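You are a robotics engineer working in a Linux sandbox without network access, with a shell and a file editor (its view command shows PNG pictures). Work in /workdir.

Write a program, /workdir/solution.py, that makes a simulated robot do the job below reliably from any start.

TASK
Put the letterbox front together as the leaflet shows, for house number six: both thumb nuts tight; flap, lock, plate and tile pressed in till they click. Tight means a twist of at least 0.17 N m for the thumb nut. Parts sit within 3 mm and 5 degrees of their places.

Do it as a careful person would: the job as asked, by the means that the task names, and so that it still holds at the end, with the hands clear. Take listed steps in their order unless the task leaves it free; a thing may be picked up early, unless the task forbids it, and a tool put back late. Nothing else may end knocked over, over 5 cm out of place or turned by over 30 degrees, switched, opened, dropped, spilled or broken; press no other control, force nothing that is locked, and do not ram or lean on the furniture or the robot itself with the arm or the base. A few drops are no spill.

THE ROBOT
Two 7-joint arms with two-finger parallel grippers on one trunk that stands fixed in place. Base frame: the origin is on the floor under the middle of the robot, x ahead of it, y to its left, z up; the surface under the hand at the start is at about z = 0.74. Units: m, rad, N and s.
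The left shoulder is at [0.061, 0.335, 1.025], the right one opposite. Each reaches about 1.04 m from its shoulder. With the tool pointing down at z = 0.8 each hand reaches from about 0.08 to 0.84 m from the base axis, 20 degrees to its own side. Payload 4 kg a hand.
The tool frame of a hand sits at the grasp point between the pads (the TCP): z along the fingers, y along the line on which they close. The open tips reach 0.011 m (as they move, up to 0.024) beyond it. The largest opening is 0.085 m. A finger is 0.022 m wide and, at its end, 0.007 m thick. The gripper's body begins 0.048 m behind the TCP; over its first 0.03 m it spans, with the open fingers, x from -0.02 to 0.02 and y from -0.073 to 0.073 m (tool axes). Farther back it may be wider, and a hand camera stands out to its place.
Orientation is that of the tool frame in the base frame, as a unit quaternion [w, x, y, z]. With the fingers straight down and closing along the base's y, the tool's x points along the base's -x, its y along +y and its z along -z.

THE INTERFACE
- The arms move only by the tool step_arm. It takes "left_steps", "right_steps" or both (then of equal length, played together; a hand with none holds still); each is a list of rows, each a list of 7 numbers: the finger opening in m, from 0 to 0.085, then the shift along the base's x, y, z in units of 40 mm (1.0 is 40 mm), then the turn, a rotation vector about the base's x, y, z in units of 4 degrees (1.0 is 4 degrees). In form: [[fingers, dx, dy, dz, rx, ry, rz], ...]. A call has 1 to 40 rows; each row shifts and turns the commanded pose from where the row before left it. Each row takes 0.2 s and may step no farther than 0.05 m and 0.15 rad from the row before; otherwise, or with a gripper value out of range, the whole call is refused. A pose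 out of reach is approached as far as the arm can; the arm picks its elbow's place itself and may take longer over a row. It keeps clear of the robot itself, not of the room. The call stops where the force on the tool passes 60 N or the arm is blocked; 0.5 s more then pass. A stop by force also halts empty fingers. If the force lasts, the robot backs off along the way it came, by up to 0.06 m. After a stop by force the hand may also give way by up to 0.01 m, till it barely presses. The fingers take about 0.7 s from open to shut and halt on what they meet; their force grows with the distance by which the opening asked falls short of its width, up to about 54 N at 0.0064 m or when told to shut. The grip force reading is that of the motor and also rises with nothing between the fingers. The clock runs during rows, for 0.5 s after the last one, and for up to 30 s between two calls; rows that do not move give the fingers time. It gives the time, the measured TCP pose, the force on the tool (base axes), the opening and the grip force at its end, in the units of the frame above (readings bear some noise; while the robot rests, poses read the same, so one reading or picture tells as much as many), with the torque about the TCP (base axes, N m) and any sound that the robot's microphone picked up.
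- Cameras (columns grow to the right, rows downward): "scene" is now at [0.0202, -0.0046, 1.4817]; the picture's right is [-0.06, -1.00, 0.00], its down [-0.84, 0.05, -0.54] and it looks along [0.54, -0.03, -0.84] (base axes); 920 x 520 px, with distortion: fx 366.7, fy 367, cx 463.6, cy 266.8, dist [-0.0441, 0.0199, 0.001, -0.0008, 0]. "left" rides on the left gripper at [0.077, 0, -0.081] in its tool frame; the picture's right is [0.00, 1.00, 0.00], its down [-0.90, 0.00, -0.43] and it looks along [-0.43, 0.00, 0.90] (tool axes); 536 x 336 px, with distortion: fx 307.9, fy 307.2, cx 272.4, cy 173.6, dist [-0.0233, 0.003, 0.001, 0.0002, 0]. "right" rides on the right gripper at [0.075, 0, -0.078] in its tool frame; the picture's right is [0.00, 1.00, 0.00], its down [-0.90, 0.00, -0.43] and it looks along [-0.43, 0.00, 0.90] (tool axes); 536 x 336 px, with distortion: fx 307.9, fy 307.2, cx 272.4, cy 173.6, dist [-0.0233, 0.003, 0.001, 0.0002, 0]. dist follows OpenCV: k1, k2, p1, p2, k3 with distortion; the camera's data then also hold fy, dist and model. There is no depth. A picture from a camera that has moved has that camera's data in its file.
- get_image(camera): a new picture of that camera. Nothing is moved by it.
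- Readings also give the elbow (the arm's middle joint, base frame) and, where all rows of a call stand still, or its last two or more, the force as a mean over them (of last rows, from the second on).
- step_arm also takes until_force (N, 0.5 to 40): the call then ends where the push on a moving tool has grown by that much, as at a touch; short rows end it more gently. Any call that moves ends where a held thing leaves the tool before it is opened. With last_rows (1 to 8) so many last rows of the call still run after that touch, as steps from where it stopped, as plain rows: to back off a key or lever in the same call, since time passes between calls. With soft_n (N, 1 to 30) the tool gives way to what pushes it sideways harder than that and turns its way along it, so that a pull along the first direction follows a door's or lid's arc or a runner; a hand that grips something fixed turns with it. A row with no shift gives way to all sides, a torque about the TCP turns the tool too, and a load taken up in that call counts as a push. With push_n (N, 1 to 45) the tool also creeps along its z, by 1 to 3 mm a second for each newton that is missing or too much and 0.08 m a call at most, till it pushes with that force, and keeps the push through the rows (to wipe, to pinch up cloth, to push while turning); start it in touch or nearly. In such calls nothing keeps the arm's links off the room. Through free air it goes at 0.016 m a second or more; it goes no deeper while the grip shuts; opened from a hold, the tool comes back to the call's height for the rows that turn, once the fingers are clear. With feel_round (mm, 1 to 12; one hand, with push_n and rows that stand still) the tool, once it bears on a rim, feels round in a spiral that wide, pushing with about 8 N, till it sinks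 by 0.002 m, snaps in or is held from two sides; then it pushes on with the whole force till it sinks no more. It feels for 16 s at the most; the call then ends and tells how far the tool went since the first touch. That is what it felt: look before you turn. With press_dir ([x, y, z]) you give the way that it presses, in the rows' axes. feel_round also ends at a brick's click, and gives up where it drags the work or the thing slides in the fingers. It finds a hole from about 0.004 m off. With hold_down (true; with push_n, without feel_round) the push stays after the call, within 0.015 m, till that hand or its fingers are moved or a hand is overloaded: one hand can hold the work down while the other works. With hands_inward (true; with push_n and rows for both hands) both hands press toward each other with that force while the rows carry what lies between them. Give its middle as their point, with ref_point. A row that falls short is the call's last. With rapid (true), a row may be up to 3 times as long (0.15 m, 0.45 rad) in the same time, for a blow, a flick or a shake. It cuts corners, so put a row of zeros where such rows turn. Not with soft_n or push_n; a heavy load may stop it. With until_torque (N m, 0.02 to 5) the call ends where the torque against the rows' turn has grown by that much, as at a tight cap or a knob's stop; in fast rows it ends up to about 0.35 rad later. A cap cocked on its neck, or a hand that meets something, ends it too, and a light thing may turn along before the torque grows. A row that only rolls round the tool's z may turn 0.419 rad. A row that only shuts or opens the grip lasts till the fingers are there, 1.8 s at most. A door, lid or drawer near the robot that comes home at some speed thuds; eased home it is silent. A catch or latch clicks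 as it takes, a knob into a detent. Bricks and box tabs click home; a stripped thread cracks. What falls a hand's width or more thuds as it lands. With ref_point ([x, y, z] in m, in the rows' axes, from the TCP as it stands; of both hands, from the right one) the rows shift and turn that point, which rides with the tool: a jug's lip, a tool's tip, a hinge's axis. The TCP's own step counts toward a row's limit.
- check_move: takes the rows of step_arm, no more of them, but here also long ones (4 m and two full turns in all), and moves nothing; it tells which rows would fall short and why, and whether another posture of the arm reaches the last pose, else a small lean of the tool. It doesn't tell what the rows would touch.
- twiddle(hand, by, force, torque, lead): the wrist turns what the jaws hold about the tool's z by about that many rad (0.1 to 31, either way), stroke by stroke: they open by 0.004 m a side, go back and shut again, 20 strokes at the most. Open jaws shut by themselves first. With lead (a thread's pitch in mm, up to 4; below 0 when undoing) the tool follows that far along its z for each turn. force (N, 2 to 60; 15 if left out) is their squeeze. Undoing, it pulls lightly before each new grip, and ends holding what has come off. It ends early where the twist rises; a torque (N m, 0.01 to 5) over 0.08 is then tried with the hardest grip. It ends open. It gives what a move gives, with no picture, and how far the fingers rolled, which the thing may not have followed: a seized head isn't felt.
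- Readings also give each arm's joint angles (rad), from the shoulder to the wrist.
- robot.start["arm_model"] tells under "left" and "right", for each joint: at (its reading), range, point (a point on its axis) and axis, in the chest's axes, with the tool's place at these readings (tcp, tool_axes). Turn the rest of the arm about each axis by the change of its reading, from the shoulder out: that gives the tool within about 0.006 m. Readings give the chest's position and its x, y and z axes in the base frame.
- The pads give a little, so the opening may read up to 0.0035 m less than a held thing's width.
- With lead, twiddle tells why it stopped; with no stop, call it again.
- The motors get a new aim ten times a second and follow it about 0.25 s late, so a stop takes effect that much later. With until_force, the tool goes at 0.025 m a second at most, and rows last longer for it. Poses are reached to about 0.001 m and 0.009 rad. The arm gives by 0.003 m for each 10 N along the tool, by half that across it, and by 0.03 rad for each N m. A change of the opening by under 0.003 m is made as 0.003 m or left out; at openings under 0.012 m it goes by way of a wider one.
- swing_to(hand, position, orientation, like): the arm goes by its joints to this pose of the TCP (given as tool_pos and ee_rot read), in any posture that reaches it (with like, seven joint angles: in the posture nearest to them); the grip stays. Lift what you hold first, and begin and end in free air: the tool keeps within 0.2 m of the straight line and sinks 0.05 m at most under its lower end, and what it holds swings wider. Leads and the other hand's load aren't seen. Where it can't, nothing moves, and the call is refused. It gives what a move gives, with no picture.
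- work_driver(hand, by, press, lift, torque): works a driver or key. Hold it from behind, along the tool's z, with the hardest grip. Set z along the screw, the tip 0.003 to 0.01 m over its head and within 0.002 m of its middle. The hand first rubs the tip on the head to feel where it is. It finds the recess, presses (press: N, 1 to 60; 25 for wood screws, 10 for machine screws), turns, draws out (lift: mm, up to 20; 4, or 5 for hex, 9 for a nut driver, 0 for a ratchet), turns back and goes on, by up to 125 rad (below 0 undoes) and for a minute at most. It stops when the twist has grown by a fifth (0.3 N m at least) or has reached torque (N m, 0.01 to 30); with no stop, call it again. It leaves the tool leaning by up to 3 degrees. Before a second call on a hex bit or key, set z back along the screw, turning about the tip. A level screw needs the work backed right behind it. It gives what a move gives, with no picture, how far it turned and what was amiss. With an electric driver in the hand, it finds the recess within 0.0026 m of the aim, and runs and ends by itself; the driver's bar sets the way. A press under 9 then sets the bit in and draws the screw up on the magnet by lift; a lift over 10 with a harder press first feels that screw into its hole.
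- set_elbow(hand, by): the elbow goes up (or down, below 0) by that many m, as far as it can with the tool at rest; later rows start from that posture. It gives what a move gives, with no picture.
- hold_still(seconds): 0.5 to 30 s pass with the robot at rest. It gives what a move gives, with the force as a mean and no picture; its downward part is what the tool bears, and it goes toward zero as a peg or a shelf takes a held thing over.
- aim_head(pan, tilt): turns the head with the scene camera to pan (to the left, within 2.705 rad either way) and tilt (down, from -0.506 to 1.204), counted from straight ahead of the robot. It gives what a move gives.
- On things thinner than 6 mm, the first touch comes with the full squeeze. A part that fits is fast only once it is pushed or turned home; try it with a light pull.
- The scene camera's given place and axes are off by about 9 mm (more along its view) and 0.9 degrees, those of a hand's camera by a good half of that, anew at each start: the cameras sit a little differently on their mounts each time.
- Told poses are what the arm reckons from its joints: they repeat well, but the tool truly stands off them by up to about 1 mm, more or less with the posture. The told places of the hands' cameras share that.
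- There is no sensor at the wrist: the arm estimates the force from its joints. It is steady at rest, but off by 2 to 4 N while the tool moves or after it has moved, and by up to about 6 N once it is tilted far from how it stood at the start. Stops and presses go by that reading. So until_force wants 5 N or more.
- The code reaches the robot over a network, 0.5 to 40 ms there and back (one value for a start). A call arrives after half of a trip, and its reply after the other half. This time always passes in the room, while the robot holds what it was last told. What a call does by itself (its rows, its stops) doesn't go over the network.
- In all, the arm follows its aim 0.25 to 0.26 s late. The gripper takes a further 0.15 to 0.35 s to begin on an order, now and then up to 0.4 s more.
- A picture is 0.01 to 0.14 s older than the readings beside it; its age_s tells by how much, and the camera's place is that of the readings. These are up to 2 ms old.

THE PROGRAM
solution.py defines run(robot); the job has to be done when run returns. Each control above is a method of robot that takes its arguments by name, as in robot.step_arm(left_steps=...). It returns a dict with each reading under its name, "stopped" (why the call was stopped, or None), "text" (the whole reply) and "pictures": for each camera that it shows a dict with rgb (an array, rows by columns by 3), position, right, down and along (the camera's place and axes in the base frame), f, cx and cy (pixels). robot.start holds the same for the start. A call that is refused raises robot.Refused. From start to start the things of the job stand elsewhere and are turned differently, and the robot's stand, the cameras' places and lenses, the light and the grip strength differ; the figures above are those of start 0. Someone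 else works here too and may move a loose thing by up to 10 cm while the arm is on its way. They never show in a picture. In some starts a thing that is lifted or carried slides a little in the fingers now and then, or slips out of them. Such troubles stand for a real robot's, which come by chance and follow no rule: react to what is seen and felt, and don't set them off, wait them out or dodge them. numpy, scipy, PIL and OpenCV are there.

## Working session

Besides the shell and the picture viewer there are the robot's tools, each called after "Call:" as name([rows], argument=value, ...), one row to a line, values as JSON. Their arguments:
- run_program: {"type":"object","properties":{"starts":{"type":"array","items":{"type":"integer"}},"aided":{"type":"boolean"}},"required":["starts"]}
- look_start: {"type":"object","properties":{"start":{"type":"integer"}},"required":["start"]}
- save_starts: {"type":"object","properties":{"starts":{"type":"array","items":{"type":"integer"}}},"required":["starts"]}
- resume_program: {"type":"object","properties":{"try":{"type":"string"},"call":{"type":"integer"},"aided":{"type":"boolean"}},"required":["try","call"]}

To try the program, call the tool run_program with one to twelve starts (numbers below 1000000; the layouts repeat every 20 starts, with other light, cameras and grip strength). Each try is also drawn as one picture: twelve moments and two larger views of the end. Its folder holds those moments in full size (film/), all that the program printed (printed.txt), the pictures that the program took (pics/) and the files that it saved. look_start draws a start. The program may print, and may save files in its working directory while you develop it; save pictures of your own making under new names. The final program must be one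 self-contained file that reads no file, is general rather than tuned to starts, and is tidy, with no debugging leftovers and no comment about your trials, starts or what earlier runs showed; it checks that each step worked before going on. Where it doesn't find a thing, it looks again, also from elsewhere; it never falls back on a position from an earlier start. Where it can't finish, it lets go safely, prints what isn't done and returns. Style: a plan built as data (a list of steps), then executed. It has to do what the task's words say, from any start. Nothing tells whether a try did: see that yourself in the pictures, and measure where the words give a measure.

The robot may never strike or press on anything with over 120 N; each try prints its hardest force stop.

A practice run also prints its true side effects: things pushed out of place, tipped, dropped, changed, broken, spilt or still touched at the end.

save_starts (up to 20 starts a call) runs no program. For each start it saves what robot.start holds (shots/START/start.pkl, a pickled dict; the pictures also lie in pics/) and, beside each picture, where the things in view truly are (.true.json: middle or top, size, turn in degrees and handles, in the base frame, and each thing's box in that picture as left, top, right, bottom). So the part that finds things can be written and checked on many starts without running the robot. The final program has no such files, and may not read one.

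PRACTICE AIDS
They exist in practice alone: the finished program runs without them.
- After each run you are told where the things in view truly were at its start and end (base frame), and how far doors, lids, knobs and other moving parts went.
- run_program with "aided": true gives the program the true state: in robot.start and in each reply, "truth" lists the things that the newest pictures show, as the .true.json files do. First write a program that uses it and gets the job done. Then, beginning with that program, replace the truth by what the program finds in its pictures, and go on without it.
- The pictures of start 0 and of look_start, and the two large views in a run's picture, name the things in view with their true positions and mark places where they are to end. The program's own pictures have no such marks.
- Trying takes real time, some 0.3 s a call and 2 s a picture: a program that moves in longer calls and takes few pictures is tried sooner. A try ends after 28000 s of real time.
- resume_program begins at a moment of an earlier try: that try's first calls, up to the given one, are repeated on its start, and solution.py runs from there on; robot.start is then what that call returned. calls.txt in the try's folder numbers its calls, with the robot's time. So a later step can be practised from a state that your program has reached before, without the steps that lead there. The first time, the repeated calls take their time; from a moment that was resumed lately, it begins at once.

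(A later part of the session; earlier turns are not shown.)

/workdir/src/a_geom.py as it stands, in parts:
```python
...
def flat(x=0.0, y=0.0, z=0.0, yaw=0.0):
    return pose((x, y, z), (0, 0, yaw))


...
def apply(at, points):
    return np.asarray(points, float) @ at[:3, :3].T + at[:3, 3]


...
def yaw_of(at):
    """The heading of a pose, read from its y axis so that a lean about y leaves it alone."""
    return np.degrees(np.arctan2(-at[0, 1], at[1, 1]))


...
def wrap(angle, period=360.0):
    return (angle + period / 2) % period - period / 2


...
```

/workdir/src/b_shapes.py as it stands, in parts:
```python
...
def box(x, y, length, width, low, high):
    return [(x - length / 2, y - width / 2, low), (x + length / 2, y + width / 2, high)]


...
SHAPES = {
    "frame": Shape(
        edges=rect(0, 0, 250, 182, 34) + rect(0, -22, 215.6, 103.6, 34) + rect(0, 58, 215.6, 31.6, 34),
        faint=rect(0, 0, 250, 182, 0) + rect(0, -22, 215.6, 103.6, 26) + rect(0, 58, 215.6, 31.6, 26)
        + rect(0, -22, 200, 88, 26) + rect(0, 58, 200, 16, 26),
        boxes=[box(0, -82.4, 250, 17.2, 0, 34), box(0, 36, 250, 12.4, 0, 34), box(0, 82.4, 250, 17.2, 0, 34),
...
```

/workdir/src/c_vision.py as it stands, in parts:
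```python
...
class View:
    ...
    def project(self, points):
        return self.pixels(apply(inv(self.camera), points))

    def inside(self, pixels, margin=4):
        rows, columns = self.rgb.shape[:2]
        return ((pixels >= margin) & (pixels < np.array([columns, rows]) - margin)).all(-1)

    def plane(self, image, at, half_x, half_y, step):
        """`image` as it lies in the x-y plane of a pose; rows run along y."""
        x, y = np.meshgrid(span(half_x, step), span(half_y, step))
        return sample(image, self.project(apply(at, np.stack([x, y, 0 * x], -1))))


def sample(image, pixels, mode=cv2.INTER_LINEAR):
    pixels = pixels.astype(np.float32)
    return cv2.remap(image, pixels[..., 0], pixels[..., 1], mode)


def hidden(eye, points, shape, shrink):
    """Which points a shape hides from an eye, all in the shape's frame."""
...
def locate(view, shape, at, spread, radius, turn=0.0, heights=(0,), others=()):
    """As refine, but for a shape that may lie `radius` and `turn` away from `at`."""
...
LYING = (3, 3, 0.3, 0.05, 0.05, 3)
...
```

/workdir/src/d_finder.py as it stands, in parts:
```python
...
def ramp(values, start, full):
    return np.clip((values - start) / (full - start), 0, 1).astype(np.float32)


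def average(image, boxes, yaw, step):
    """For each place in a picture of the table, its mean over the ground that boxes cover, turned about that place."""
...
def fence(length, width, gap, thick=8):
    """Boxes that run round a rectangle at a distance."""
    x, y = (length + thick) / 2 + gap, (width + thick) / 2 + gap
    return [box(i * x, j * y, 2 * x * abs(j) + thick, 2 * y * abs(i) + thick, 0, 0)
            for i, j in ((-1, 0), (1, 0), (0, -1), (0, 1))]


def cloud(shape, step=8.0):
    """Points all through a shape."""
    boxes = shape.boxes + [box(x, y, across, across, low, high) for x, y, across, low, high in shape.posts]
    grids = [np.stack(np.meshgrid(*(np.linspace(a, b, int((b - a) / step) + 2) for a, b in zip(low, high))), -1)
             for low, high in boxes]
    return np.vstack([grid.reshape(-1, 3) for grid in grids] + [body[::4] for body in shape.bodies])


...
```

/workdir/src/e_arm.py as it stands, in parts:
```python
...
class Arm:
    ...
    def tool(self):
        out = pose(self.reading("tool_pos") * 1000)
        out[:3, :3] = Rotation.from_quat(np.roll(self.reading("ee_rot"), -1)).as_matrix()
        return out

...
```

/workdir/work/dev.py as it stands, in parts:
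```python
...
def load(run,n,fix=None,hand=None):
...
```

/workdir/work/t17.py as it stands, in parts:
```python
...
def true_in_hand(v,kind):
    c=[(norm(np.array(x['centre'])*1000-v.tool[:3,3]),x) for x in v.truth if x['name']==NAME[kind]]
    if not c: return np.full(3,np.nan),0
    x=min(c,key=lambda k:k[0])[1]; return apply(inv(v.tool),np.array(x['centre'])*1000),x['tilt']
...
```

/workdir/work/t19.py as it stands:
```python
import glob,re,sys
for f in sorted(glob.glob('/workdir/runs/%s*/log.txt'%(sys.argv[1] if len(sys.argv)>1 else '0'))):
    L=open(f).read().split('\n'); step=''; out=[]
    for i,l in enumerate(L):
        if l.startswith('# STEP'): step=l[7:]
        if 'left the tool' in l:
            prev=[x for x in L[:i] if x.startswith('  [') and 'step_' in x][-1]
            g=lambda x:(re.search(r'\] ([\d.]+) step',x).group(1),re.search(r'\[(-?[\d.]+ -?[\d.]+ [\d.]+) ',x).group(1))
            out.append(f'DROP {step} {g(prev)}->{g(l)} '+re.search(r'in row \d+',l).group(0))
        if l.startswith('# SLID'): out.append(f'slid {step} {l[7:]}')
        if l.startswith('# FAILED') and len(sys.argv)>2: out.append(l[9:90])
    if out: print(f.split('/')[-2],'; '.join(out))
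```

View /workdir/work/a.png

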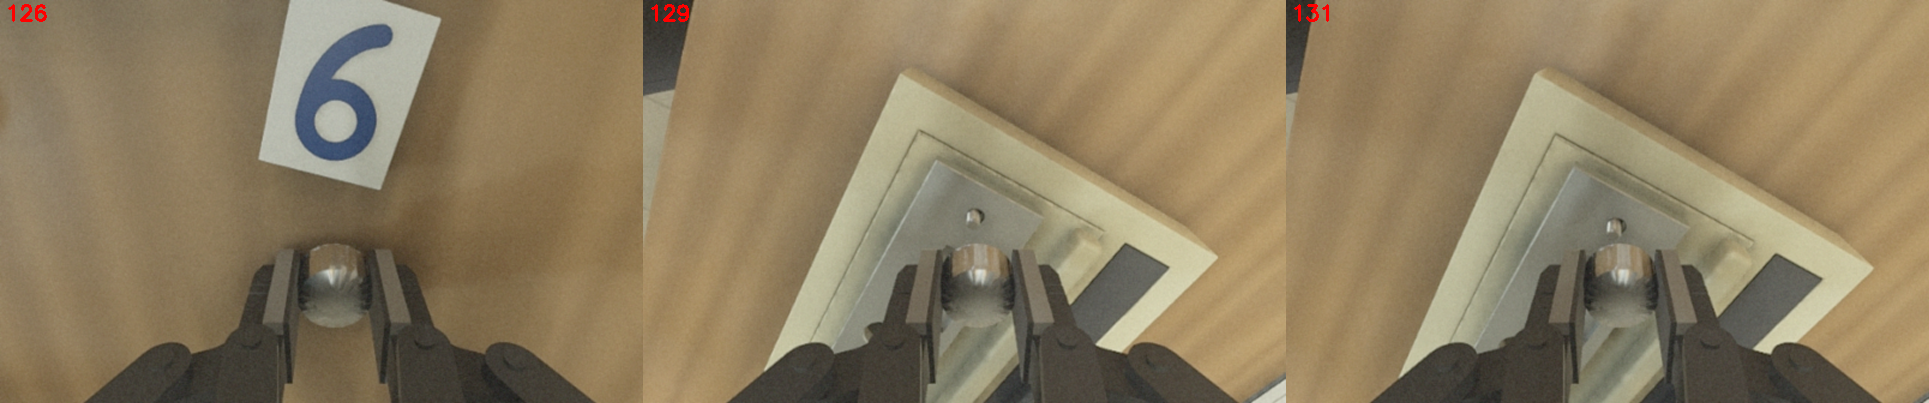

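```bash
cd /workdir; sed -i "s/'step_' in x\]\[-1\]/'step_' in x and re.search(r'\\\\[(-?[\\\\d.]+ -?[\\\\d.]+ [\\\\d.]+) ',x)][-1]/" work/t19.py; python3 - <<'E'
import re
s=open('/workdir/work/t19.py').read()
s=s.replace("if 'left the tool' in l:","if 'left the tool' in l and l.startswith('  [') and 'step_' in l:")
open('/workdir/work/t19.py','w').write(s)
E
python3 work/t19.py 01 | cut -c1-420; cat work/t17.py; for r in runs/01[5-8]*; do echo -n "${r:5} "; grep "^# base panel\|^# STEP .*nut\|STEP lock" $r/log.txt | awk '/STEP/{printf " |%s",$3; next}{printf " %s",$9}' | tr -d ']' | cut -c1-110; echo; done
```

```text
017_start30 DROP panel ('205.1', '438.2 277.2 804.1')->('206.8', '440.5 183.0 829.0') in row 4
018_start44 slid left nut [0.1 0.1 12.7]
018_start47 DROP flap ('90.5', '273.7 -64.8 772.6')->('91.7', '274.3 -64.2 803.0') in row 3
018_start48 slid lock [-4.6 -0.0 4.3]
018_start49 slid flap [0.7 -0.0 3.8]; DROP panel ('188.2', '403.8 339.5 803.0')->('192.1', '425.0 156.2 848.6') in row 16
018_start53 slid flap [0.2 -0.1 6.0]; slid panel [-0.4 -0.1 3.5]; slid tile [-1.3 0.2 1.1]
# in-hand shift as measured against the truth
exec(open('/workdir/work/dev.py').read())
import re
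NAME={'flap':'slot flap','hatch':'letterbox hatch','panel':'face panel','nut':'thumb nut','lock':'lock barrel','plate':'mail plate','tile':'number tile'}
def true_in_hand(v,kind):
    c=[(norm(np.array(x['centre'])*1000-v.tool[:3,3]),x) for x in v.truth if x['name']==NAME[kind]]
    if not c: return np.full(3,np.nan),0
    x=min(c,key=lambda k:k[0])[1]; return apply(inv(v.tool),np.array(x['centre'])*1000),x['tilt']
def follow(view,shape,seen,spread,hue):
    tone=view.by_hue() if hue else view
    at=view.tool@seen
    fits=[refine(tone,shape,raised(at,-d),spread) for d in (0,2,4,6,9)]
    f,share=max(fits,key=lambda r:r[1]-0.02*apart(r[0],at)[0])
    return inv(view.tool)@f,share
if __name__=='__main__':
  for run in sys.argv[2:]:
    L=open(glob.glob(f'/workdir/runs/{run}*/log.txt')[0]).read(); first=None
    for n,what,kind in re.findall(r'\[(\d+)\] picture \w+\n# (gripped|held) (\w+)',L):
        if not re.match(sys.argv[1],kind): continue
        v=load(run,int(n)); tr,tilt=true_in_hand(v,kind)
        if what=='gripped': g=v; t0=tr; first=None; continue
        name,at=v.state['load']; shape=SHAPES[name]; out=[]
        variants=[((1,.3,3,.2,.5,.3),bool(shape.bodies))]+([((1,.3,3,.2,.5,.3),False)] if shape.bodies else [((3,.3,3,.2,6,.3),False)])
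        if first is None: first=[follow(g,shape,at,s,h)[0] for s,h in variants]
        for (s,h),f in zip(variants,first):
            seen,share=follow(v,shape,f,s,h); d=seen[:3,3]-f[:3,3]
            out.append('%5.1f %5.1f %5.1f t%5.1f s%.2f'%(*d,turn_of(seen@inv(f))[1],share))
        print(run[-7:],n,kind,'true',' '.join('%5.1f'%k for k in tr-t0),tilt,'|',' | '.join(out))
015_start20 
015_start21 
015_start22 
015_start23 
015_start24 
015_start25 
015_start26 
015_start27 
015_start28 
015_start29 
016_start20  |left -94.9 -94.8 |right -94.4 -94.1 |lock -94.3 -94.4 -94.3 -94.3

017_start30  |left -93.7 -93.6 |right -94.5 -55.0 -54.9 |lock -55.6 -55.6 -55.7 -55.9

017_start31 
017_start41  |left 69.1 69.0 |right 68.8 68.7 |lock 69.1 69.0 69.0 69.0 68.9 69.3 69.1 69.0

017_start46 
018_start42  |left -90.2 -90.7 -89.9 |right -89.6 -89.3 -90.3 |lock -90.9 -90.6 -91.0 -91.0 -91.0 -91.0 -90.5 -91.0 -90.7 

018_start43 
018_start44  |left -90.2 -90.1 -90.1 -90.0 -90.1

018_start45  |left -89.5 -89.6 -88.7 |right -89.0 -88.5 -89.0 |lock -89.6 -89.8 -89.7 -89.7 -89.7 -89.1 -89.2 -89.3 -88.9 

018_start47  |left -91.1 -91.2 -90.4 |right -90.1 -89.9 -90.9 |lock -90.8 -90.9 -91.0 -90.9 -90.9 -90.9 -91.0 -90.9 -90.9 

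018_start48  |left 180.0 179.9 -179.6 |right -178.9 -178.8 -178.8 |lock -179.1 -179.2 -179.0 -179.0 -179.0 -179.0 -178.9 -

018_start49 
018_start51  |left -1.5 -1.6 -1.4 |right -1.3 -1.3 -1.1 |lock -1.6 -1.9 -2.0 -2.1 -2.1 -2.1 -2.1 -2.2 -1.9 -1.8

018_start52  |left -174.1 -174.0 -174.2 |right -174.1 -174.2 -173.6 |lock -173.3 -173.3 -173.6 -173.6 -173.7 -173.9 -173.8

018_start53  |left -93.5 -93.9 -93.0 |right -93.2 -93.0 -93.5 |lock -93.3 -93.2 -93.6 -93.8 -93.8 -93.8 -93.7 -93.9 -93.9 

018_start54  |left -88.4 -88.6 -87.7 |right -87.9 -87.7 -87.9 |lock -87.8 -87.7 -88.0 -88.0 -88.0 -88.0 -88.0 -88.0 -88.0 

018_start66  |left 145.3 145.0 145.7 |right 145.8 145.7 145.7 |lock 145.4 145.4 145.3 145.3 145.3 145.2 145.4 145.2
grep: runs/015_start20/log.txt: No such file or directory
grep: runs/015_start21/log.txt: No such file or directory
grep: runs/015_start22/log.txt: No such file or directory
grep: runs/015_start23/log.txt: No such file or directory
grep: runs/015_start24/log.txt: No such file or directory
grep: runs/015_start25/log.txt: No such file or directory
grep: runs/015_start26/log.txt: No such file or directory
grep: runs/015_start27/log.txt: No such file or directory
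grep: runs/015_start28/log.txt: No such file or directory
grep: runs/015_start29/log.txt: No such file or directory
```

```bash
cd /workdir; sed -n '/STEP plate/,$p' runs/018_start66/log.txt | sed 's/F \[[^]]*\]//' | cut -c1-330 | tail -22; grep -n "twidd" runs/017_start30/log.txt | sed 's/{[^}]*}//' | cut -c1-330
```

```text
  [331] 905.8 step_ r  [678.5 -51.2 808.3 0.0 -0.1 -34.4]  w 24.1 j [0.2 1.3 -1.0 0.7 1.0 1.4 1.8] ['heard: snap']
# pushed 3.60 [-7.9 -3.7 31.2] -1.40 1
  [332] 906.7 step_ r  [678.5 -51.2 808.3 0.0 -0.1 -34.4]  w 24.1 j [0.2 1.3 -1.0 0.7 0.9 1.4 1.8] 
  [333] 907.8 step_ r  [677.3 -49.9 808.3 0.0 -0.1 -34.4]  w 32.4 j [0.2 1.3 -1.0 0.7 0.9 1.4 1.8] 
  [334] 909.2 step_ r  [677.5 -50.0 853.3 0.0 -0.1 -34.4]  w 32.4 j [0.2 1.2 -1.0 0.7 0.9 1.5 1.8] 
# chose right 2.11 [(118, 685, 80)]
  [336] 911.6 step_ r  [648.9 -30.7 890.2 -0.2 0.0 -34.9]  w 85.3 j [0.2 1.2 -1.0 0.7 0.9 1.6 1.7] 
  [337] picture right
# base panel [647.7 -20.5 775.0 0.0 0.0 145.2] 0.71
# confirm plate [0.2 -0.2 -0.0 -0.0 0.0 0.1] 1.00 0.66
# STEP tile
# chose right 2.08 [(-56, 637, 68)]
  [339] 913.6 step_ r  [647.5 -30.7 1039.6 -0.1 -0.0 -34.7]  w 85.3 j [0.5 1.1 -0.9 0.0 0.9 2.0 2.0] ['right hand out of reach, approached as far as the arm can: row 5 (row 5: joint 4 at its end (1 is at the shoulder); short by 0.025']
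# FAILED tile the right hand did not get there: out of reach
  [340] 914.4 step_ r  [646.6 -28.8 1041.7 -0.0 -0.4 -32.8]  w 85.3 j [0.5 1.1 -0.9 0.0 0.9 2.0 2.1] ['right hand out of reach, approached as far as the arm can: row 1 (row 1: joint 4 at its end (1 is at the shoulder); short by 0.012']
  [341] 919.6 step_ r  [439.8 -294.7 972.3 0.2 -0.5 -172.4]  w 85.3 j [-0.4 0.3 -0.6 1.8 0.2 1.1 -0.2] 
# FAILED tile the right hand did not get there: out of reach
  [342] 926.1 step_ r  [439.7 -294.7 972.5 0.2 -0.2 -172.4]  w 85.3 j [-0.4 0.3 -0.6 1.8 0.2 1.1 -0.2] 
# FAILED tile the right hand did not get there: out of reach
  [343] 932.7 step_ r  [439.8 -294.6 972.3 -0.1 0.0 -172.7]  w 85.3 j [-0.4 0.3 -0.6 1.8 0.2 1.1 -0.2] 
# FAILED tile the right hand did not get there: out of reach
  [344] 938.9 step_ r  [439.9 -294.7 972.1 0.1 -0.3 -172.6]  w 85.3 j [-0.4 0.3 -0.6 1.8 0.2 1.1 -0.2] 
301:  [194] 364.2 twidd r  [456.4 56.2 813.2 0.7 0.3 26.1] F [-0.7, 0.3, 0.9] w 37.3 j [1.1 0.9 0.7 1.4 -0.6 1.0 -3.0] ['fingers rolled: 14.661', 'strokes: 6']
302:# twiddled ['head pan, tilt: [0.0, 0.949]', 'fingers rolled: 14.661', 'strokes: 6'] 30.20
303:  [195] 392.9 twidd r  [459.4 56.3 815.6 -0.2 -1.0 129.3] F [3.3, -1.6, 3.7] w 24.1 j [0.9 0.8 0.2 1.4 -0.2 0.9 -1.5] ['stops so far: 1, the hardest at 60 N', 'stopped: the force on the tool passed its limit at 60 N (the readings are from after the stop); the commanded pose is now the meas', 'fingers rolled: 4.259', 'strokes
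304:# twiddled ['stopped: the force on the tool passed its limit at 60 N (the readings are from after the stop); the commanded pose is now the measured one', 'fingers rolled: 4.259', 'strokes: 3'] 32.60
305:  [196] 465.8 twidd r  [460.5 55.8 815.8 1.6 0.1 39.3] F [-1.6, 1.1, 0.9] w 36.0 j [1.1 0.9 0.6 1.4 -0.6 1.0 -2.8] ['stops so far: 1, the hardest at 60 N', 'fingers rolled: 14.608', 'strokes: 7']
306:# twiddled ['stops so far: 1, the hardest at 60 N', 'fingers rolled: 14.608', 'strokes: 7'] 32.80
307:  [197] 492.6 twidd r  [460.4 56.6 815.9 0.9 -1.2 108.2] F [1.2, 0.6, 0.1] w 36.0 j [0.9 0.8 0.3 1.4 -0.3 1.0 -1.8] ['stops so far: 1, the hardest at 60 N', 'fingers rolled: 2.635', 'strokes: 3', 'stopped: the twist at the wrist rose to the torque asked for']
308:# twiddled ['fingers rolled: 2.635', 'strokes: 3', 'stopped: the twist at the wrist rose to the torque asked for'] 32.90
389:  [250] 632.7 twidd r  [558.4 -88.4 810.6 -0.9 -1.4 14.7] F [-0.8, 0.1, 0.6] w 36.0 j [0.8 0.9 0.7 1.5 -0.6 1.0 -2.9] ['stops so far: 1, the hardest at 60 N', 'fingers rolled: 16.057', 'strokes: 6']
390:# twiddled ['stops so far: 1, the hardest at 60 N', 'fingers rolled: 16.057', 'strokes: 6'] 27.60
391:  [251] 692.4 twidd r  [558.4 -88.6 808.8 -1.1 -1.0 14.3] F [0.0, 0.6, 0.4] w 36.0 j [0.9 0.9 0.7 1.5 -0.7 1.0 -2.9] ['stops so far: 1, the hardest at 60 N', 'fingers rolled: 12.566', 'strokes: 5']
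392:# twiddled ['stops so far: 1, the hardest at 60 N', 'fingers rolled: 12.566', 'strokes: 5'] 25.80
393:  [252] 746.5 twidd r  [558.6 -88.3 808.7 -0.5 0.8 78.6] F [-0.1, 0.4, 0.9] w 36.0 j [0.7 0.9 0.5 1.4 -0.4 1.0 -1.9] ['stops so far: 1, the hardest at 60 N', 'fingers rolled: 8.762', 'strokes: 5', 'stopped: the twist at the wrist rose to the torque asked for']
394:# twiddled ['fingers rolled: 8.762', 'strokes: 5', 'stopped: the twist at the wrist rose to the torque asked for'] 25.70
```

```bash
cd /workdir; cat > work/t20.py <<'E'
# share against assumed slide, beside the true slide
exec(open('/workdir/work/t17.py').read().split("if __name__")[0])
rows=[]
for f in sorted(glob.glob('/workdir/runs/01[678]*/log.txt')):
    run=f.split('/')[-2]; L=open(f).read()
    for n,what,kind in re.findall(r'\[(\d+)\] picture \w+\n# (gripped|held) (\w+)',L):
        v=load(run,int(n))
        if not v.truth: continue
        tr,tilt=true_in_hand(v,kind)
        if what=='gripped': g=v; gn=int(n); t0=tr; first=None; continue
        if first is None: first=v.state['load']
        rows.append((run,gn,int(n),kind,first[0],first[1],tr-t0))
pickle.dump(rows,open('/workdir/work/held.pkl','wb'))
print(len(rows))
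for r in rows:
    if not norm(r[-1])<1.5: print(r[0],r[1],r[2],r[3],r[-1].round(1))
E
python3 work/t20.py; grep -h "^# pushed" runs/01[678]*/log.txt | awk '{print $NF}' | sort | uniq -c; grep -h "^# pushed" runs/01[678]*/log.txt | tr -d '[]' | awk '{printf "%d ",$6}'; echo;  grep -h "^# confirm" runs/018*/log.txt | awk '{k=$3; if(k=="left"||k=="right")k="nut"; a[k]=a[k] " " $(NF-1) "/" $NF} END{for(k in a)print k,a[k]}' | sed 's#/None##g'
```

```text
228
016_start20 157 170 panel [ 0.3 -0.4 -1.9]
016_start20 157 172 panel [ 0.5  0.2 -1.8]
016_start20 157 180 panel [ 0.1 -0.5 -3.5]
016_start20 157 182 panel [ 0.2 -0.4 -3.2]
017_start30 87 91 hatch [-0.5 -0.7  2.5]
017_start30 87 93 hatch [-0.   0.1  3. ]
017_start30 87 101 hatch [-0.2 -0.4  3.1]
017_start30 87 103 hatch [-0.5 -0.6  3.2]
018_start49 38 41 flap [ 0.1 -0.   4. ]
018_start49 38 43 flap [ 0.1 -0.4  4.4]
018_start51 37 40 flap [-1.   1.   0.6]
018_start51 68 71 hatch [ 1.   0.8 -0.8]
018_start51 96 101 panel [-1.1  1.1 -0.6]
018_start51 194 199 lock [ 0.5 -1.   1.1]
018_start51 235 240 plate [-1.   0.6  1. ]
018_start51 263 266 tile [0.7 1.5 0.1]
018_start51 263 268 tile [1.2 2.4 0.2]
018_start53 40 43 flap [-0.2  0.1  7.4]
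018_start53 40 45 flap [-0.3 -0.4  6.9]
018_start53 99 102 panel [-0.5 -0.1  4.5]
018_start53 99 104 panel [-1.4  0.   4.9]
018_start54 182 187 lock [-1.3 -0.9 -0.2]
     46 1
30 11 22 13 19 10 14 24 27 36 14 23 38 26 -2 12 34 15 34 11 30 29 19 18 32 20 39 17 14 16 37 24 12 30 37 23 14 27 27 38 20 30 35 29 11 31 
lock  0.97 0.75 0.86 0.79 0.86 0.93 0.89 1.00 1.00
hatch  0.84/0.85 0.83/0.88 0.81/0.86 0.94/0.89 0.82/0.89 0.80/0.85 0.77/0.87 0.67/0.88 0.93/0.88 0.85/0.91 0.94/0.90
nut  0.73 0.52 0.73 0.85 0.73 0.69 0.75 0.67 0.73 0.73 0.65 0.69 0.75 0.52 0.73 0.62 0.62 0.58
plate  0.92/0.70 1.00/0.95 0.99/0.97 0.99/0.94 1.00/0.68 0.91/0.95 0.91/0.75 0.91/0.71 1.00/0.66
panel  0.88/0.93 0.94/0.94 0.81/0.97 0.95/0.79 0.83/0.96 0.92/0.94 0.92/0.92 0.92/0.85 0.88/0.95 0.89/0.96
tile  0.98/0.94 0.99/0.93 0.92/0.95 0.93/0.93 0.95/0.92 1.00/0.95 0.99/0.96 0.95/0.95
flap  0.47 0.50 0.50 0.65 0.55 0.53 0.46 0.54 0.62 0.53 0.52
```

```bash
cd /workdir; cat > work/t21.py <<'E'
exec(open('/workdir/work/dev.py').read())
rows=pickle.load(open('/workdir/work/held.pkl','rb'))
def slopes(view):
    grey=cv2.GaussianBlur(np.log(view.rgb+10),(0,0),1.0)
    both=np.dstack([cv2.Sobel(grey,cv2.CV_32F,*order)/8 for order in ((1,0),(0,1))])
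    return both/(norm(both,axis=2,keepdims=True)+C)
def slide(first,view,shape,at):
    points=apply(at,cloud(shape,1.2)); points=points[norm(points,axis=1)<R]
    eye=apply(inv(first.tool),first.camera[:3,3]); fingers=first.fingers[0][0]
    down=-first.tool[2,:3]
    ok=~hidden(eye,points,fingers,-1.0)&~hidden(eye,points+5*down,fingers,-1.0)&first.inside(first.project(apply(first.tool,points)),12)
    points=points[ok][::max(1,ok.sum()//20000+1)]
    one=sample(slopes(first),first.project(apply(first.tool,points))[None])[0]; now=slopes(view)
    ds=np.arange(-2,12.1,0.5); out=[]
    for d in ds:
        two=sample(now,view.project(apply(view.tool,points+d*down))[None])[0]
        out.append((one*two).sum()/np.sqrt((one**2).sum()*(two**2).sum()))
    return ds,np.array(out)
C=float(sys.argv[1]); R=float(sys.argv[2]); stats={}
for run,gn,n,kind,name,at,true in rows:
    g,v=load(run,gn),load(run,n)
    ds,s=slide(g,v,SHAPES[name],at); d=ds[s.argmax()]
    zero=s[np.abs(ds)<=1].max(); other=s[ds>=2].max()
    if abs(d)>=1.5 or abs(true[2])>2: print(run[-7:],n,kind,'true %.1f'%true[2],'found',d,'best %.2f zero %.2f'%(s.max(),zero))
    else: stats.setdefault(kind,[]).append((zero,zero-other))
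for k,x in stats.items(): x=np.array(x); print(k,len(x),'zero min/med',x[:,0].min().round(2),np.median(x[:,0]).round(2),'margin min/med',x[:,1].min().round(2),np.median(x[:,1]).round(2))
E
python3 work/t21.py 0.03 80
```

```text
start20 78 hatch true -0.4 found -2.0 best 0.61 zero 0.60
start20 88 hatch true 0.1 found -1.5 best 0.56 zero 0.56
start20 98 hatch true 0.4 found -1.5 best 0.57 zero 0.56
start20 135 hatch true -0.3 found -2.0 best 0.59 zero 0.59
start20 172 panel true -1.8 found -1.5 best 0.50 zero 0.49
start20 180 panel true -3.5 found -2.0 best 0.40 zero 0.37
start20 182 panel true -3.2 found -2.0 best 0.37 zero 0.36
start20 300 lock true -0.7 found 10.0 best 0.14 zero 0.06
start20 302 lock true 0.0 found 11.5 best 0.03 zero -0.01
start30 91 hatch true 2.5 found 1.5 best 0.74 zero 0.74
start30 93 hatch true 3.0 found 2.5 best 0.81 zero 0.79
start30 101 hatch true 3.1 found 2.0 best 0.74 zero 0.74
start30 103 hatch true 3.2 found 1.5 best 0.78 zero 0.78
start30 271 lock true 0.8 found 12.0 best 0.28 zero 0.24
start41 108 panel true -0.2 found -1.5 best 0.18 zero 0.18
start41 221 lock true 0.2 found -2.0 best 0.88 zero 0.87
start41 223 lock true 0.1 found 4.0 best 0.39 zero 0.36
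start41 225 lock true 0.0 found 1.5 best 0.35 zero 0.35
start46 44 flap true -0.4 found 1.5 best 0.88 zero 0.88
start42 197 lock true 0.4 found 8.0 best 0.36 zero 0.29
start44 75 hatch true -0.1 found -2.0 best 0.25 zero 0.23
start44 77 hatch true -0.2 found -1.5 best 0.28 zero 0.28
start45 147 nut true 0.1 found 1.5 best 0.63 zero 0.63
start45 176 lock true 0.2 found 7.5 best 0.23 zero 0.20
start45 178 lock true -0.2 found 10.0 best 0.18 zero 0.13
start47 97 hatch true -0.2 found -2.0 best 0.23 zero 0.22
start47 99 hatch true -0.1 found -1.5 best 0.33 zero 0.32
start47 213 lock true 0.4 found 7.5 best 0.26 zero 0.15
start47 215 lock true -0.2 found 9.0 best 0.11 zero 0.03
start48 41 flap true -1.1 found -2.0 best 0.45 zero 0.44
start48 43 flap true -1.0 found -2.0 best 0.38 zero 0.37
start48 77 hatch true -0.3 found 2.0 best 0.63 zero 0.62
start48 130 nut true -0.5 found 3.5 best 0.36 zero 0.27
start48 132 nut true 0.3 found 3.5 best 0.35 zero 0.27
start49 41 flap true 4.0 found 3.0 best 0.43 zero 0.42
start49 43 flap true 4.4 found 3.0 best 0.43 zero 0.42
start49 73 hatch true -0.1 found -2.0 best 0.17 zero 0.17
start51 71 hatch true -0.8 found -2.0 best 0.65 zero 0.64
start51 165 nut true 0.0 found 1.5 best 0.52 zero 0.51
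start51 167 nut true 0.2 found 1.5 best 0.56 zero 0.55
start51 197 lock true 1.4 found 12.0 best 0.35 zero 0.18
start51 199 lock true 1.1 found 7.0 best 0.24 zero 0.09
start52 73 hatch true 0.1 found -2.0 best 0.65 zero 0.65
start52 122 nut true -0.2 found 3.5 best 0.41 zero 0.38
start52 124 nut true 0.3 found 2.0 best 0.44 zero 0.43
start52 199 lock true -0.6 found 9.5 best 0.40 zero 0.17
start52 201 lock true -0.4 found 9.0 best 0.42 zero 0.27
start53 43 flap true 7.4 found 6.5 best 0.57 zero 0.37
start53 45 flap true 6.9 found 6.5 best 0.62 zero 0.41
start53 72 hatch true 0.3 found -1.5 best 0.68 zero 0.68
start53 102 panel true 4.5 found 4.0 best 0.46 zero 0.34
start53 104 panel true 4.9 found 4.0 best 0.56 zero 0.42
start53 202 lock true 0.6 found 8.0 best 0.45 zero 0.23
start53 204 lock true 0.3 found 7.5 best 0.39 zero 0.24
start54 80 hatch true -0.2 found 1.5 best 0.71 zero 0.71
start54 185 lock true -0.0 found 7.0 best 0.36 zero 0.18
start54 187 lock true -0.2 found 6.0 best 0.18 zero 0.06
start66 43 flap true 0.3 found -2.0 best 0.48 zero 0.48
start66 160 panel true -0.3 found -2.0 best 0.28 zero 0.27
start66 162 panel true -0.2 found -1.5 best 0.35 zero 0.35
start66 262 lock true 0.1 found 4.0 best 0.33 zero 0.31
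start66 264 lock true 0.2 found 2.0 best 0.18 zero 0.18
start66 319 plate true -0.9 found 1.5 best 0.75 zero 0.75
flap 25 zero min/med 0.25 0.56 margin min/med 0.0 0.07
hatch 20 zero min/med 0.25 0.63 margin min/med 0.0 0.03
panel 27 zero min/med 0.11 0.45 margin min/med 0.02 0.09
nut 49 zero min/med 0.47 0.64 margin min/med 0.03 0.13
lock 5 zero min/med 0.15 0.51 margin min/med 0.01 0.04
plate 20 zero min/med 0.69 0.75 margin min/med 0.12 0.48
tile 19 zero min/med 0.54 0.7 margin min/med 0.04 0.19
```

```bash
cd /workdir; cat > work/t22.py <<'E'
exec(open('/workdir/work/dev.py').read())
import re,time
def keyway(view, lock):
    face = np.log(view.plane(view.tone, lock @ flat(z=29), 14, 14, 0.25).clip(0) + 5).astype(np.float32)
    light, brass = face.mean(2), ramp(face[..., 1] - face[..., 2], 0.1, 0.3)
    depths = []
    for yaw in range(180):
        left, slot, right = (average(light, [box(x, 0, 1.3, 8, 0, 0)], yaw, 0.25) for x in (-2.4, 0, 2.4))
        depth = (np.minimum(left, right) - slot) * average(brass, fence(4, 10, 0, 2), yaw, 0.25)
        depths.append(depth[24:-24, 24:-24].max())
    weights = np.maximum(np.array(depths) - 0.75 * max(depths), 0)
    return np.degrees(np.angle(weights @ np.exp(2j * np.radians(range(180))))) / 2, max(depths)
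ims=[]
for f in sorted(glob.glob('/workdir/runs/01[678]*/log.txt')):
    run=f.split('/')[-2]; L=open(f).read(); out=[]
    for n,what in re.findall(r'\[(\d+)\] picture \w+\n# base panel[^\n]*\n# (keyway|confirm lock)',L):
        v=load(run,int(n)); s=v.state; panel=s['frame']@s['fitted']['panel'][1]
        panel=locate(v,SHAPES['panel'],panel,LYING,5,1)[0]
        lock=panel@flat(3,-8,-8.3+(9 if what=='keyway' else 0))
        t=time.time(); e,d=keyway(v,lock); t=time.time()-t
        tr=[x for x in v.truth or [] if x['name']=='lock barrel']
        out.append('%s%.1f/%.2f(%s)'%('c' if what!='keyway' else '',e,d,'%.0f t%s'%(wrap(tr[0]['turn']-yaw_of(panel),180),tr[0]['tilt']) if tr else '?'))
    if out: print(run[-7:],' '.join(out))
print(t,tr)
E
python3 work/t22.py
```

```text
Traceback (most recent call last):
  File "/workdir/work/t22.py", line 22, in <module>
    out.append('%s%.1f/%.2f(%s)'%('c' if what!='keyway' else '',e,d,'%.0f t%s'%(wrap(tr[0]['turn']-yaw_of(panel),180),tr[0]['tilt']) if tr else '?'))
                                                                                     ~~~~~^^^^^^^^
KeyError: 'turn'
```

```bash
cd /workdir; python3 - <<'E'
exec(open('/workdir/work/dev.py').read())
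print([x for x in load('018_start48',261).truth if 'lock' in x['name']])
E
sed -i "s/tr\[0\]\['turn'\]/tr[0]['yaw']/" work/t22.py; python3 work/t22.py 2>&1 | cut -c1-250
```

```text
[{'name': 'lock barrel', 'centre': [0.488, -0.01, 0.782], 'size': [0.023, 0.023, 0.029], 'yaw': 150.0, 'tilt': 1, 'foot_top_z': [0.767, 0.796]}]
start20 -13.2/0.46(-12 t3) 3.2/0.33(2 t1)
start30 3.3/0.50(5 t1) 0.1/0.54(-1 t4)
start41 58.2/0.52(59 t2) 1.2/0.50(1 t2)
start42 -0.0/0.44(0 t3) 34.0/0.53(35 t2) 0.9/0.55(1 t2) c0.6/0.49(1 t0)
start45 -5.3/0.43(-2 t3) 1.2/0.45(4 t2) c3.2/0.37(4 t0)
start47 -4.5/0.41(-5 t1) -2.0/0.44(-0 t0) c0.6/0.45(-0 t0)
start48 -31.6/0.53(-31 t1) 1.4/0.57(1 t1) -18.1/0.53(-17 t1) -4.5/0.56(-1 t3) c-32.0/0.42(-31 t1)
start51 -1.4/0.52(0 t4) c-0.1/0.54(0 t0)
start52 -51.0/0.50(-49 t2) 0.9/0.48(2 t2) c0.7/0.43(2 t1)
start53 -9.7/0.41(-11 t1) 8.0/0.45(6 t2) -2.5/0.48(-4 t2) 16.7/0.46(15 t3) c-3.2/0.39(-4 t1)
start54 0.8/0.52(0 t3) 20.9/0.52(19 t2) 1.9/0.53(0 t3) c0.1/0.49(-0 t0)
start66 56.7/0.28(56 t1) -2.1/0.37(-1 t5) c-1.9/0.46(-1 t0)
1.0369973182678223 [{'name': 'lock barrel', 'centre': [0.65, -0.013, 0.781], 'size': [0.023, 0.023, 0.029], 'yaw': 144.0, 'tilt': 0, 'foot_top_z': [0.767, 0.796]}]
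```

```bash
cd /workdir; python3 - <<'E'
exec(open('/workdir/work/dev.py').read())
for x in load('018_start49',6).truth: print(x['name'],x['centre'],x['size'],x['yaw'])
E
grep "^#" runs/018_start66/log.txt | sed -n '/STEP hatch/,/STEP panel/p' | grep -v spot | cut -c1-150; grep "picture scene" runs/018_start49/log.txt; cat work/data.py | head -30
```

```text
letterbox frame [0.407, 0.086, 0.757] [0.25, 0.182, 0.034] 91.0
letterbox hatch [0.523, 0.396, 0.753] [0.214, 0.102, 0.026] -88.0
face panel [0.405, 0.34, 0.756] [0.202, 0.056, 0.008] -94.0
slot flap [0.236, -0.081, 0.75] [0.214, 0.03, 0.021] -87.0
thumb nut [0.365, -0.083, 0.75] [0.025, 0.025, 0.02] -72.0
thumb nut [0.308, -0.158, 0.75] [0.025, 0.025, 0.02] -85.0
lock barrel [0.339, -0.248, 0.751] [0.023, 0.023, 0.029] 56.0
mail plate [0.394, -0.153, 0.747] [0.05, 0.024, 0.015] 102.0
number tile [0.521, -0.178, 0.747] [0.034, 0.044, 0.015] 67.0
boxwood sprig [0.421, 0.55, 0.815] [0.045, 0.045, 0.138] -90.0
boxwood sprig [0.421, 0.63, 0.815] [0.045, 0.045, 0.138] -90.0
boxwood sprig [0.501, 0.55, 0.815] [0.045, 0.045, 0.138] -90.0
pot lid [0.295, 0.59, 0.762] [0.105, 0.105, 0.045] -90.0
boxwood sprig [0.501, 0.63, 0.815] [0.045, 0.045, 0.138] -90.0
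sprig block [0.46, 0.59, 0.76] [0.11, 0.11, 0.04] -90.0
panel rest [0.405, 0.34, 0.746] [0.144, 0.072, 0.012] -94.0
# STEP hatch
# chose left 5.72 [(-106, 701, 59)]
# sight hatch [905.8 143.3 740.1 -0.0 0.0 -117.7] [77.4 91.1] [-5.7 91.1] 24
# direct 40.00
# chose left 24.99 [(21, 683, 39), (-26, 613, 26), (-74, 699, 69), (-74, 699, 69)]
# sight hatch [905.0 142.0 740.2 -0.0 0.0 -117.9] [91.0] [91.0] 8
# chose left 4.66 [(-10, 703, 63)]
# sight hatch [822.3 125.3 740.1 0.0 0.0 -29.4] [17.3 21.7] [-29.9 21.7] 24
# FAILED hatch the hatch is not where it was
# chose right 2.73 [(-89, 698, 87)]
# frame [660.7 -29.7 740.2 -0.0 -0.0 145.3] 1.00
# chose left 5.43 [(21, 705, 64)]
# sight hatch [852.6 149.2 740.2 0.0 -0.0 -176.0] [60.0 100.0] [-12.7 93.9] 24
# direct 22.00
# chose left 18.71 [(18, 648, 47), (3, 637, 44), (-12, 638, 45), (-12, 638, 45)]
# sight hatch [853.2 149.0 740.1 0.0 -0.0 -176.0] [100.0] [100.0] 8
# chose left 5.78 [(-9, 712, 69)]
# sight hatch [835.8 139.5 740.2 0.0 -0.0 148.7] [23.3 23.4] [23.3 16.3] 24
# FAILED hatch the hatch is not where it was
# chose right 2.73 [(-89, 698, 87)]
# frame [660.6 -29.9 740.2 -0.0 -0.0 145.3] 1.00
# chose left 4.98 [(8, 701, 63)]
# sight hatch [843.4 138.0 740.0 0.0 -0.0 170.2] [100.0 82.9] [92.1 -13.9] 24
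# direct 14.09
# chose left 14.09 [(7, 724, 69), (7, 722, 65), (-2, 621, 47), (-2, 614, 42)]
# sight hatch [843.1 137.5 740.6 -0.0 0.0 170.2] [100.0] [100.0] 8
# gripped hatch [843.2 136.8 740.8 -0.0 0.0 169.9] 1.00 offset [1.4 0.5 -0.3 0.3 -0.1 -0.3]
# held hatch [-0.0 -0.0 -0.0 -0.0 0.0 -0.0] 0.98
# base frame [661.5 -31.3 740.0 -0.0 -0.0 145.5] 1.00
# held hatch [0.1 -0.0 -0.1 0.0 -0.1 0.0] 0.93
# landed 7.51 [-0.2 0.4 7.5 -0.1 0.3 0.0]
# felt 0.38 [1.8 0.6 0.4 -0.2 -1.3 -0.2]
# chose left 3.53 [(-5, 705, 79)]
# base frame [661.2 -30.7 740.0 -0.0 -0.0 145.3] 1.00
# confirm hatch [0.1 0.5 -0.6 0.0 0.0 0.1] 0.94 0.90
# STEP panel
  [6] picture scene
  [106] picture scene
  [113] picture scene
  [120] picture scene
exec(open('/workdir/work/dev.py').read())
import json
NAMES={'letterbox frame':'frame','letterbox hatch':'hatch','face panel':'panel','slot flap':'flap','thumb nut':'nut','lock barrel':'lock','mail plate':'plate','number tile':'tile','letterbox leaflet':'leaflet'}
def truth_of(t):
    out={}
    for x in t:
        if x['name'] in NAMES:
            n=NAMES[x['name']]; out.setdefault(n,[]).append(flat(x['centre'][0]*1000,x['centre'][1]*1000,752 if n=='panel' else 740,x['yaw']))
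    return out
def scenes(which='all'):
    out=[]
    if which!='shots':
        for n in range(20,30):
            v=load(f'015_start{n}','p005'); out.append((n,v,truth_of(v.truth)))
    if which!='parked':
        for n in range(20):
            s=pickle.load(open(f'/workdir/shots/{n}/start.pkl','rb')); t=json.load(open(glob.glob(f'/workdir/shots/{n}/pics/*scene*.true.json')[0]))
            t=t if isinstance(t,list) else t.get('things',t)
            out.append((n,View(s['pictures']['scene']),truth_of(t)))
    return out
```

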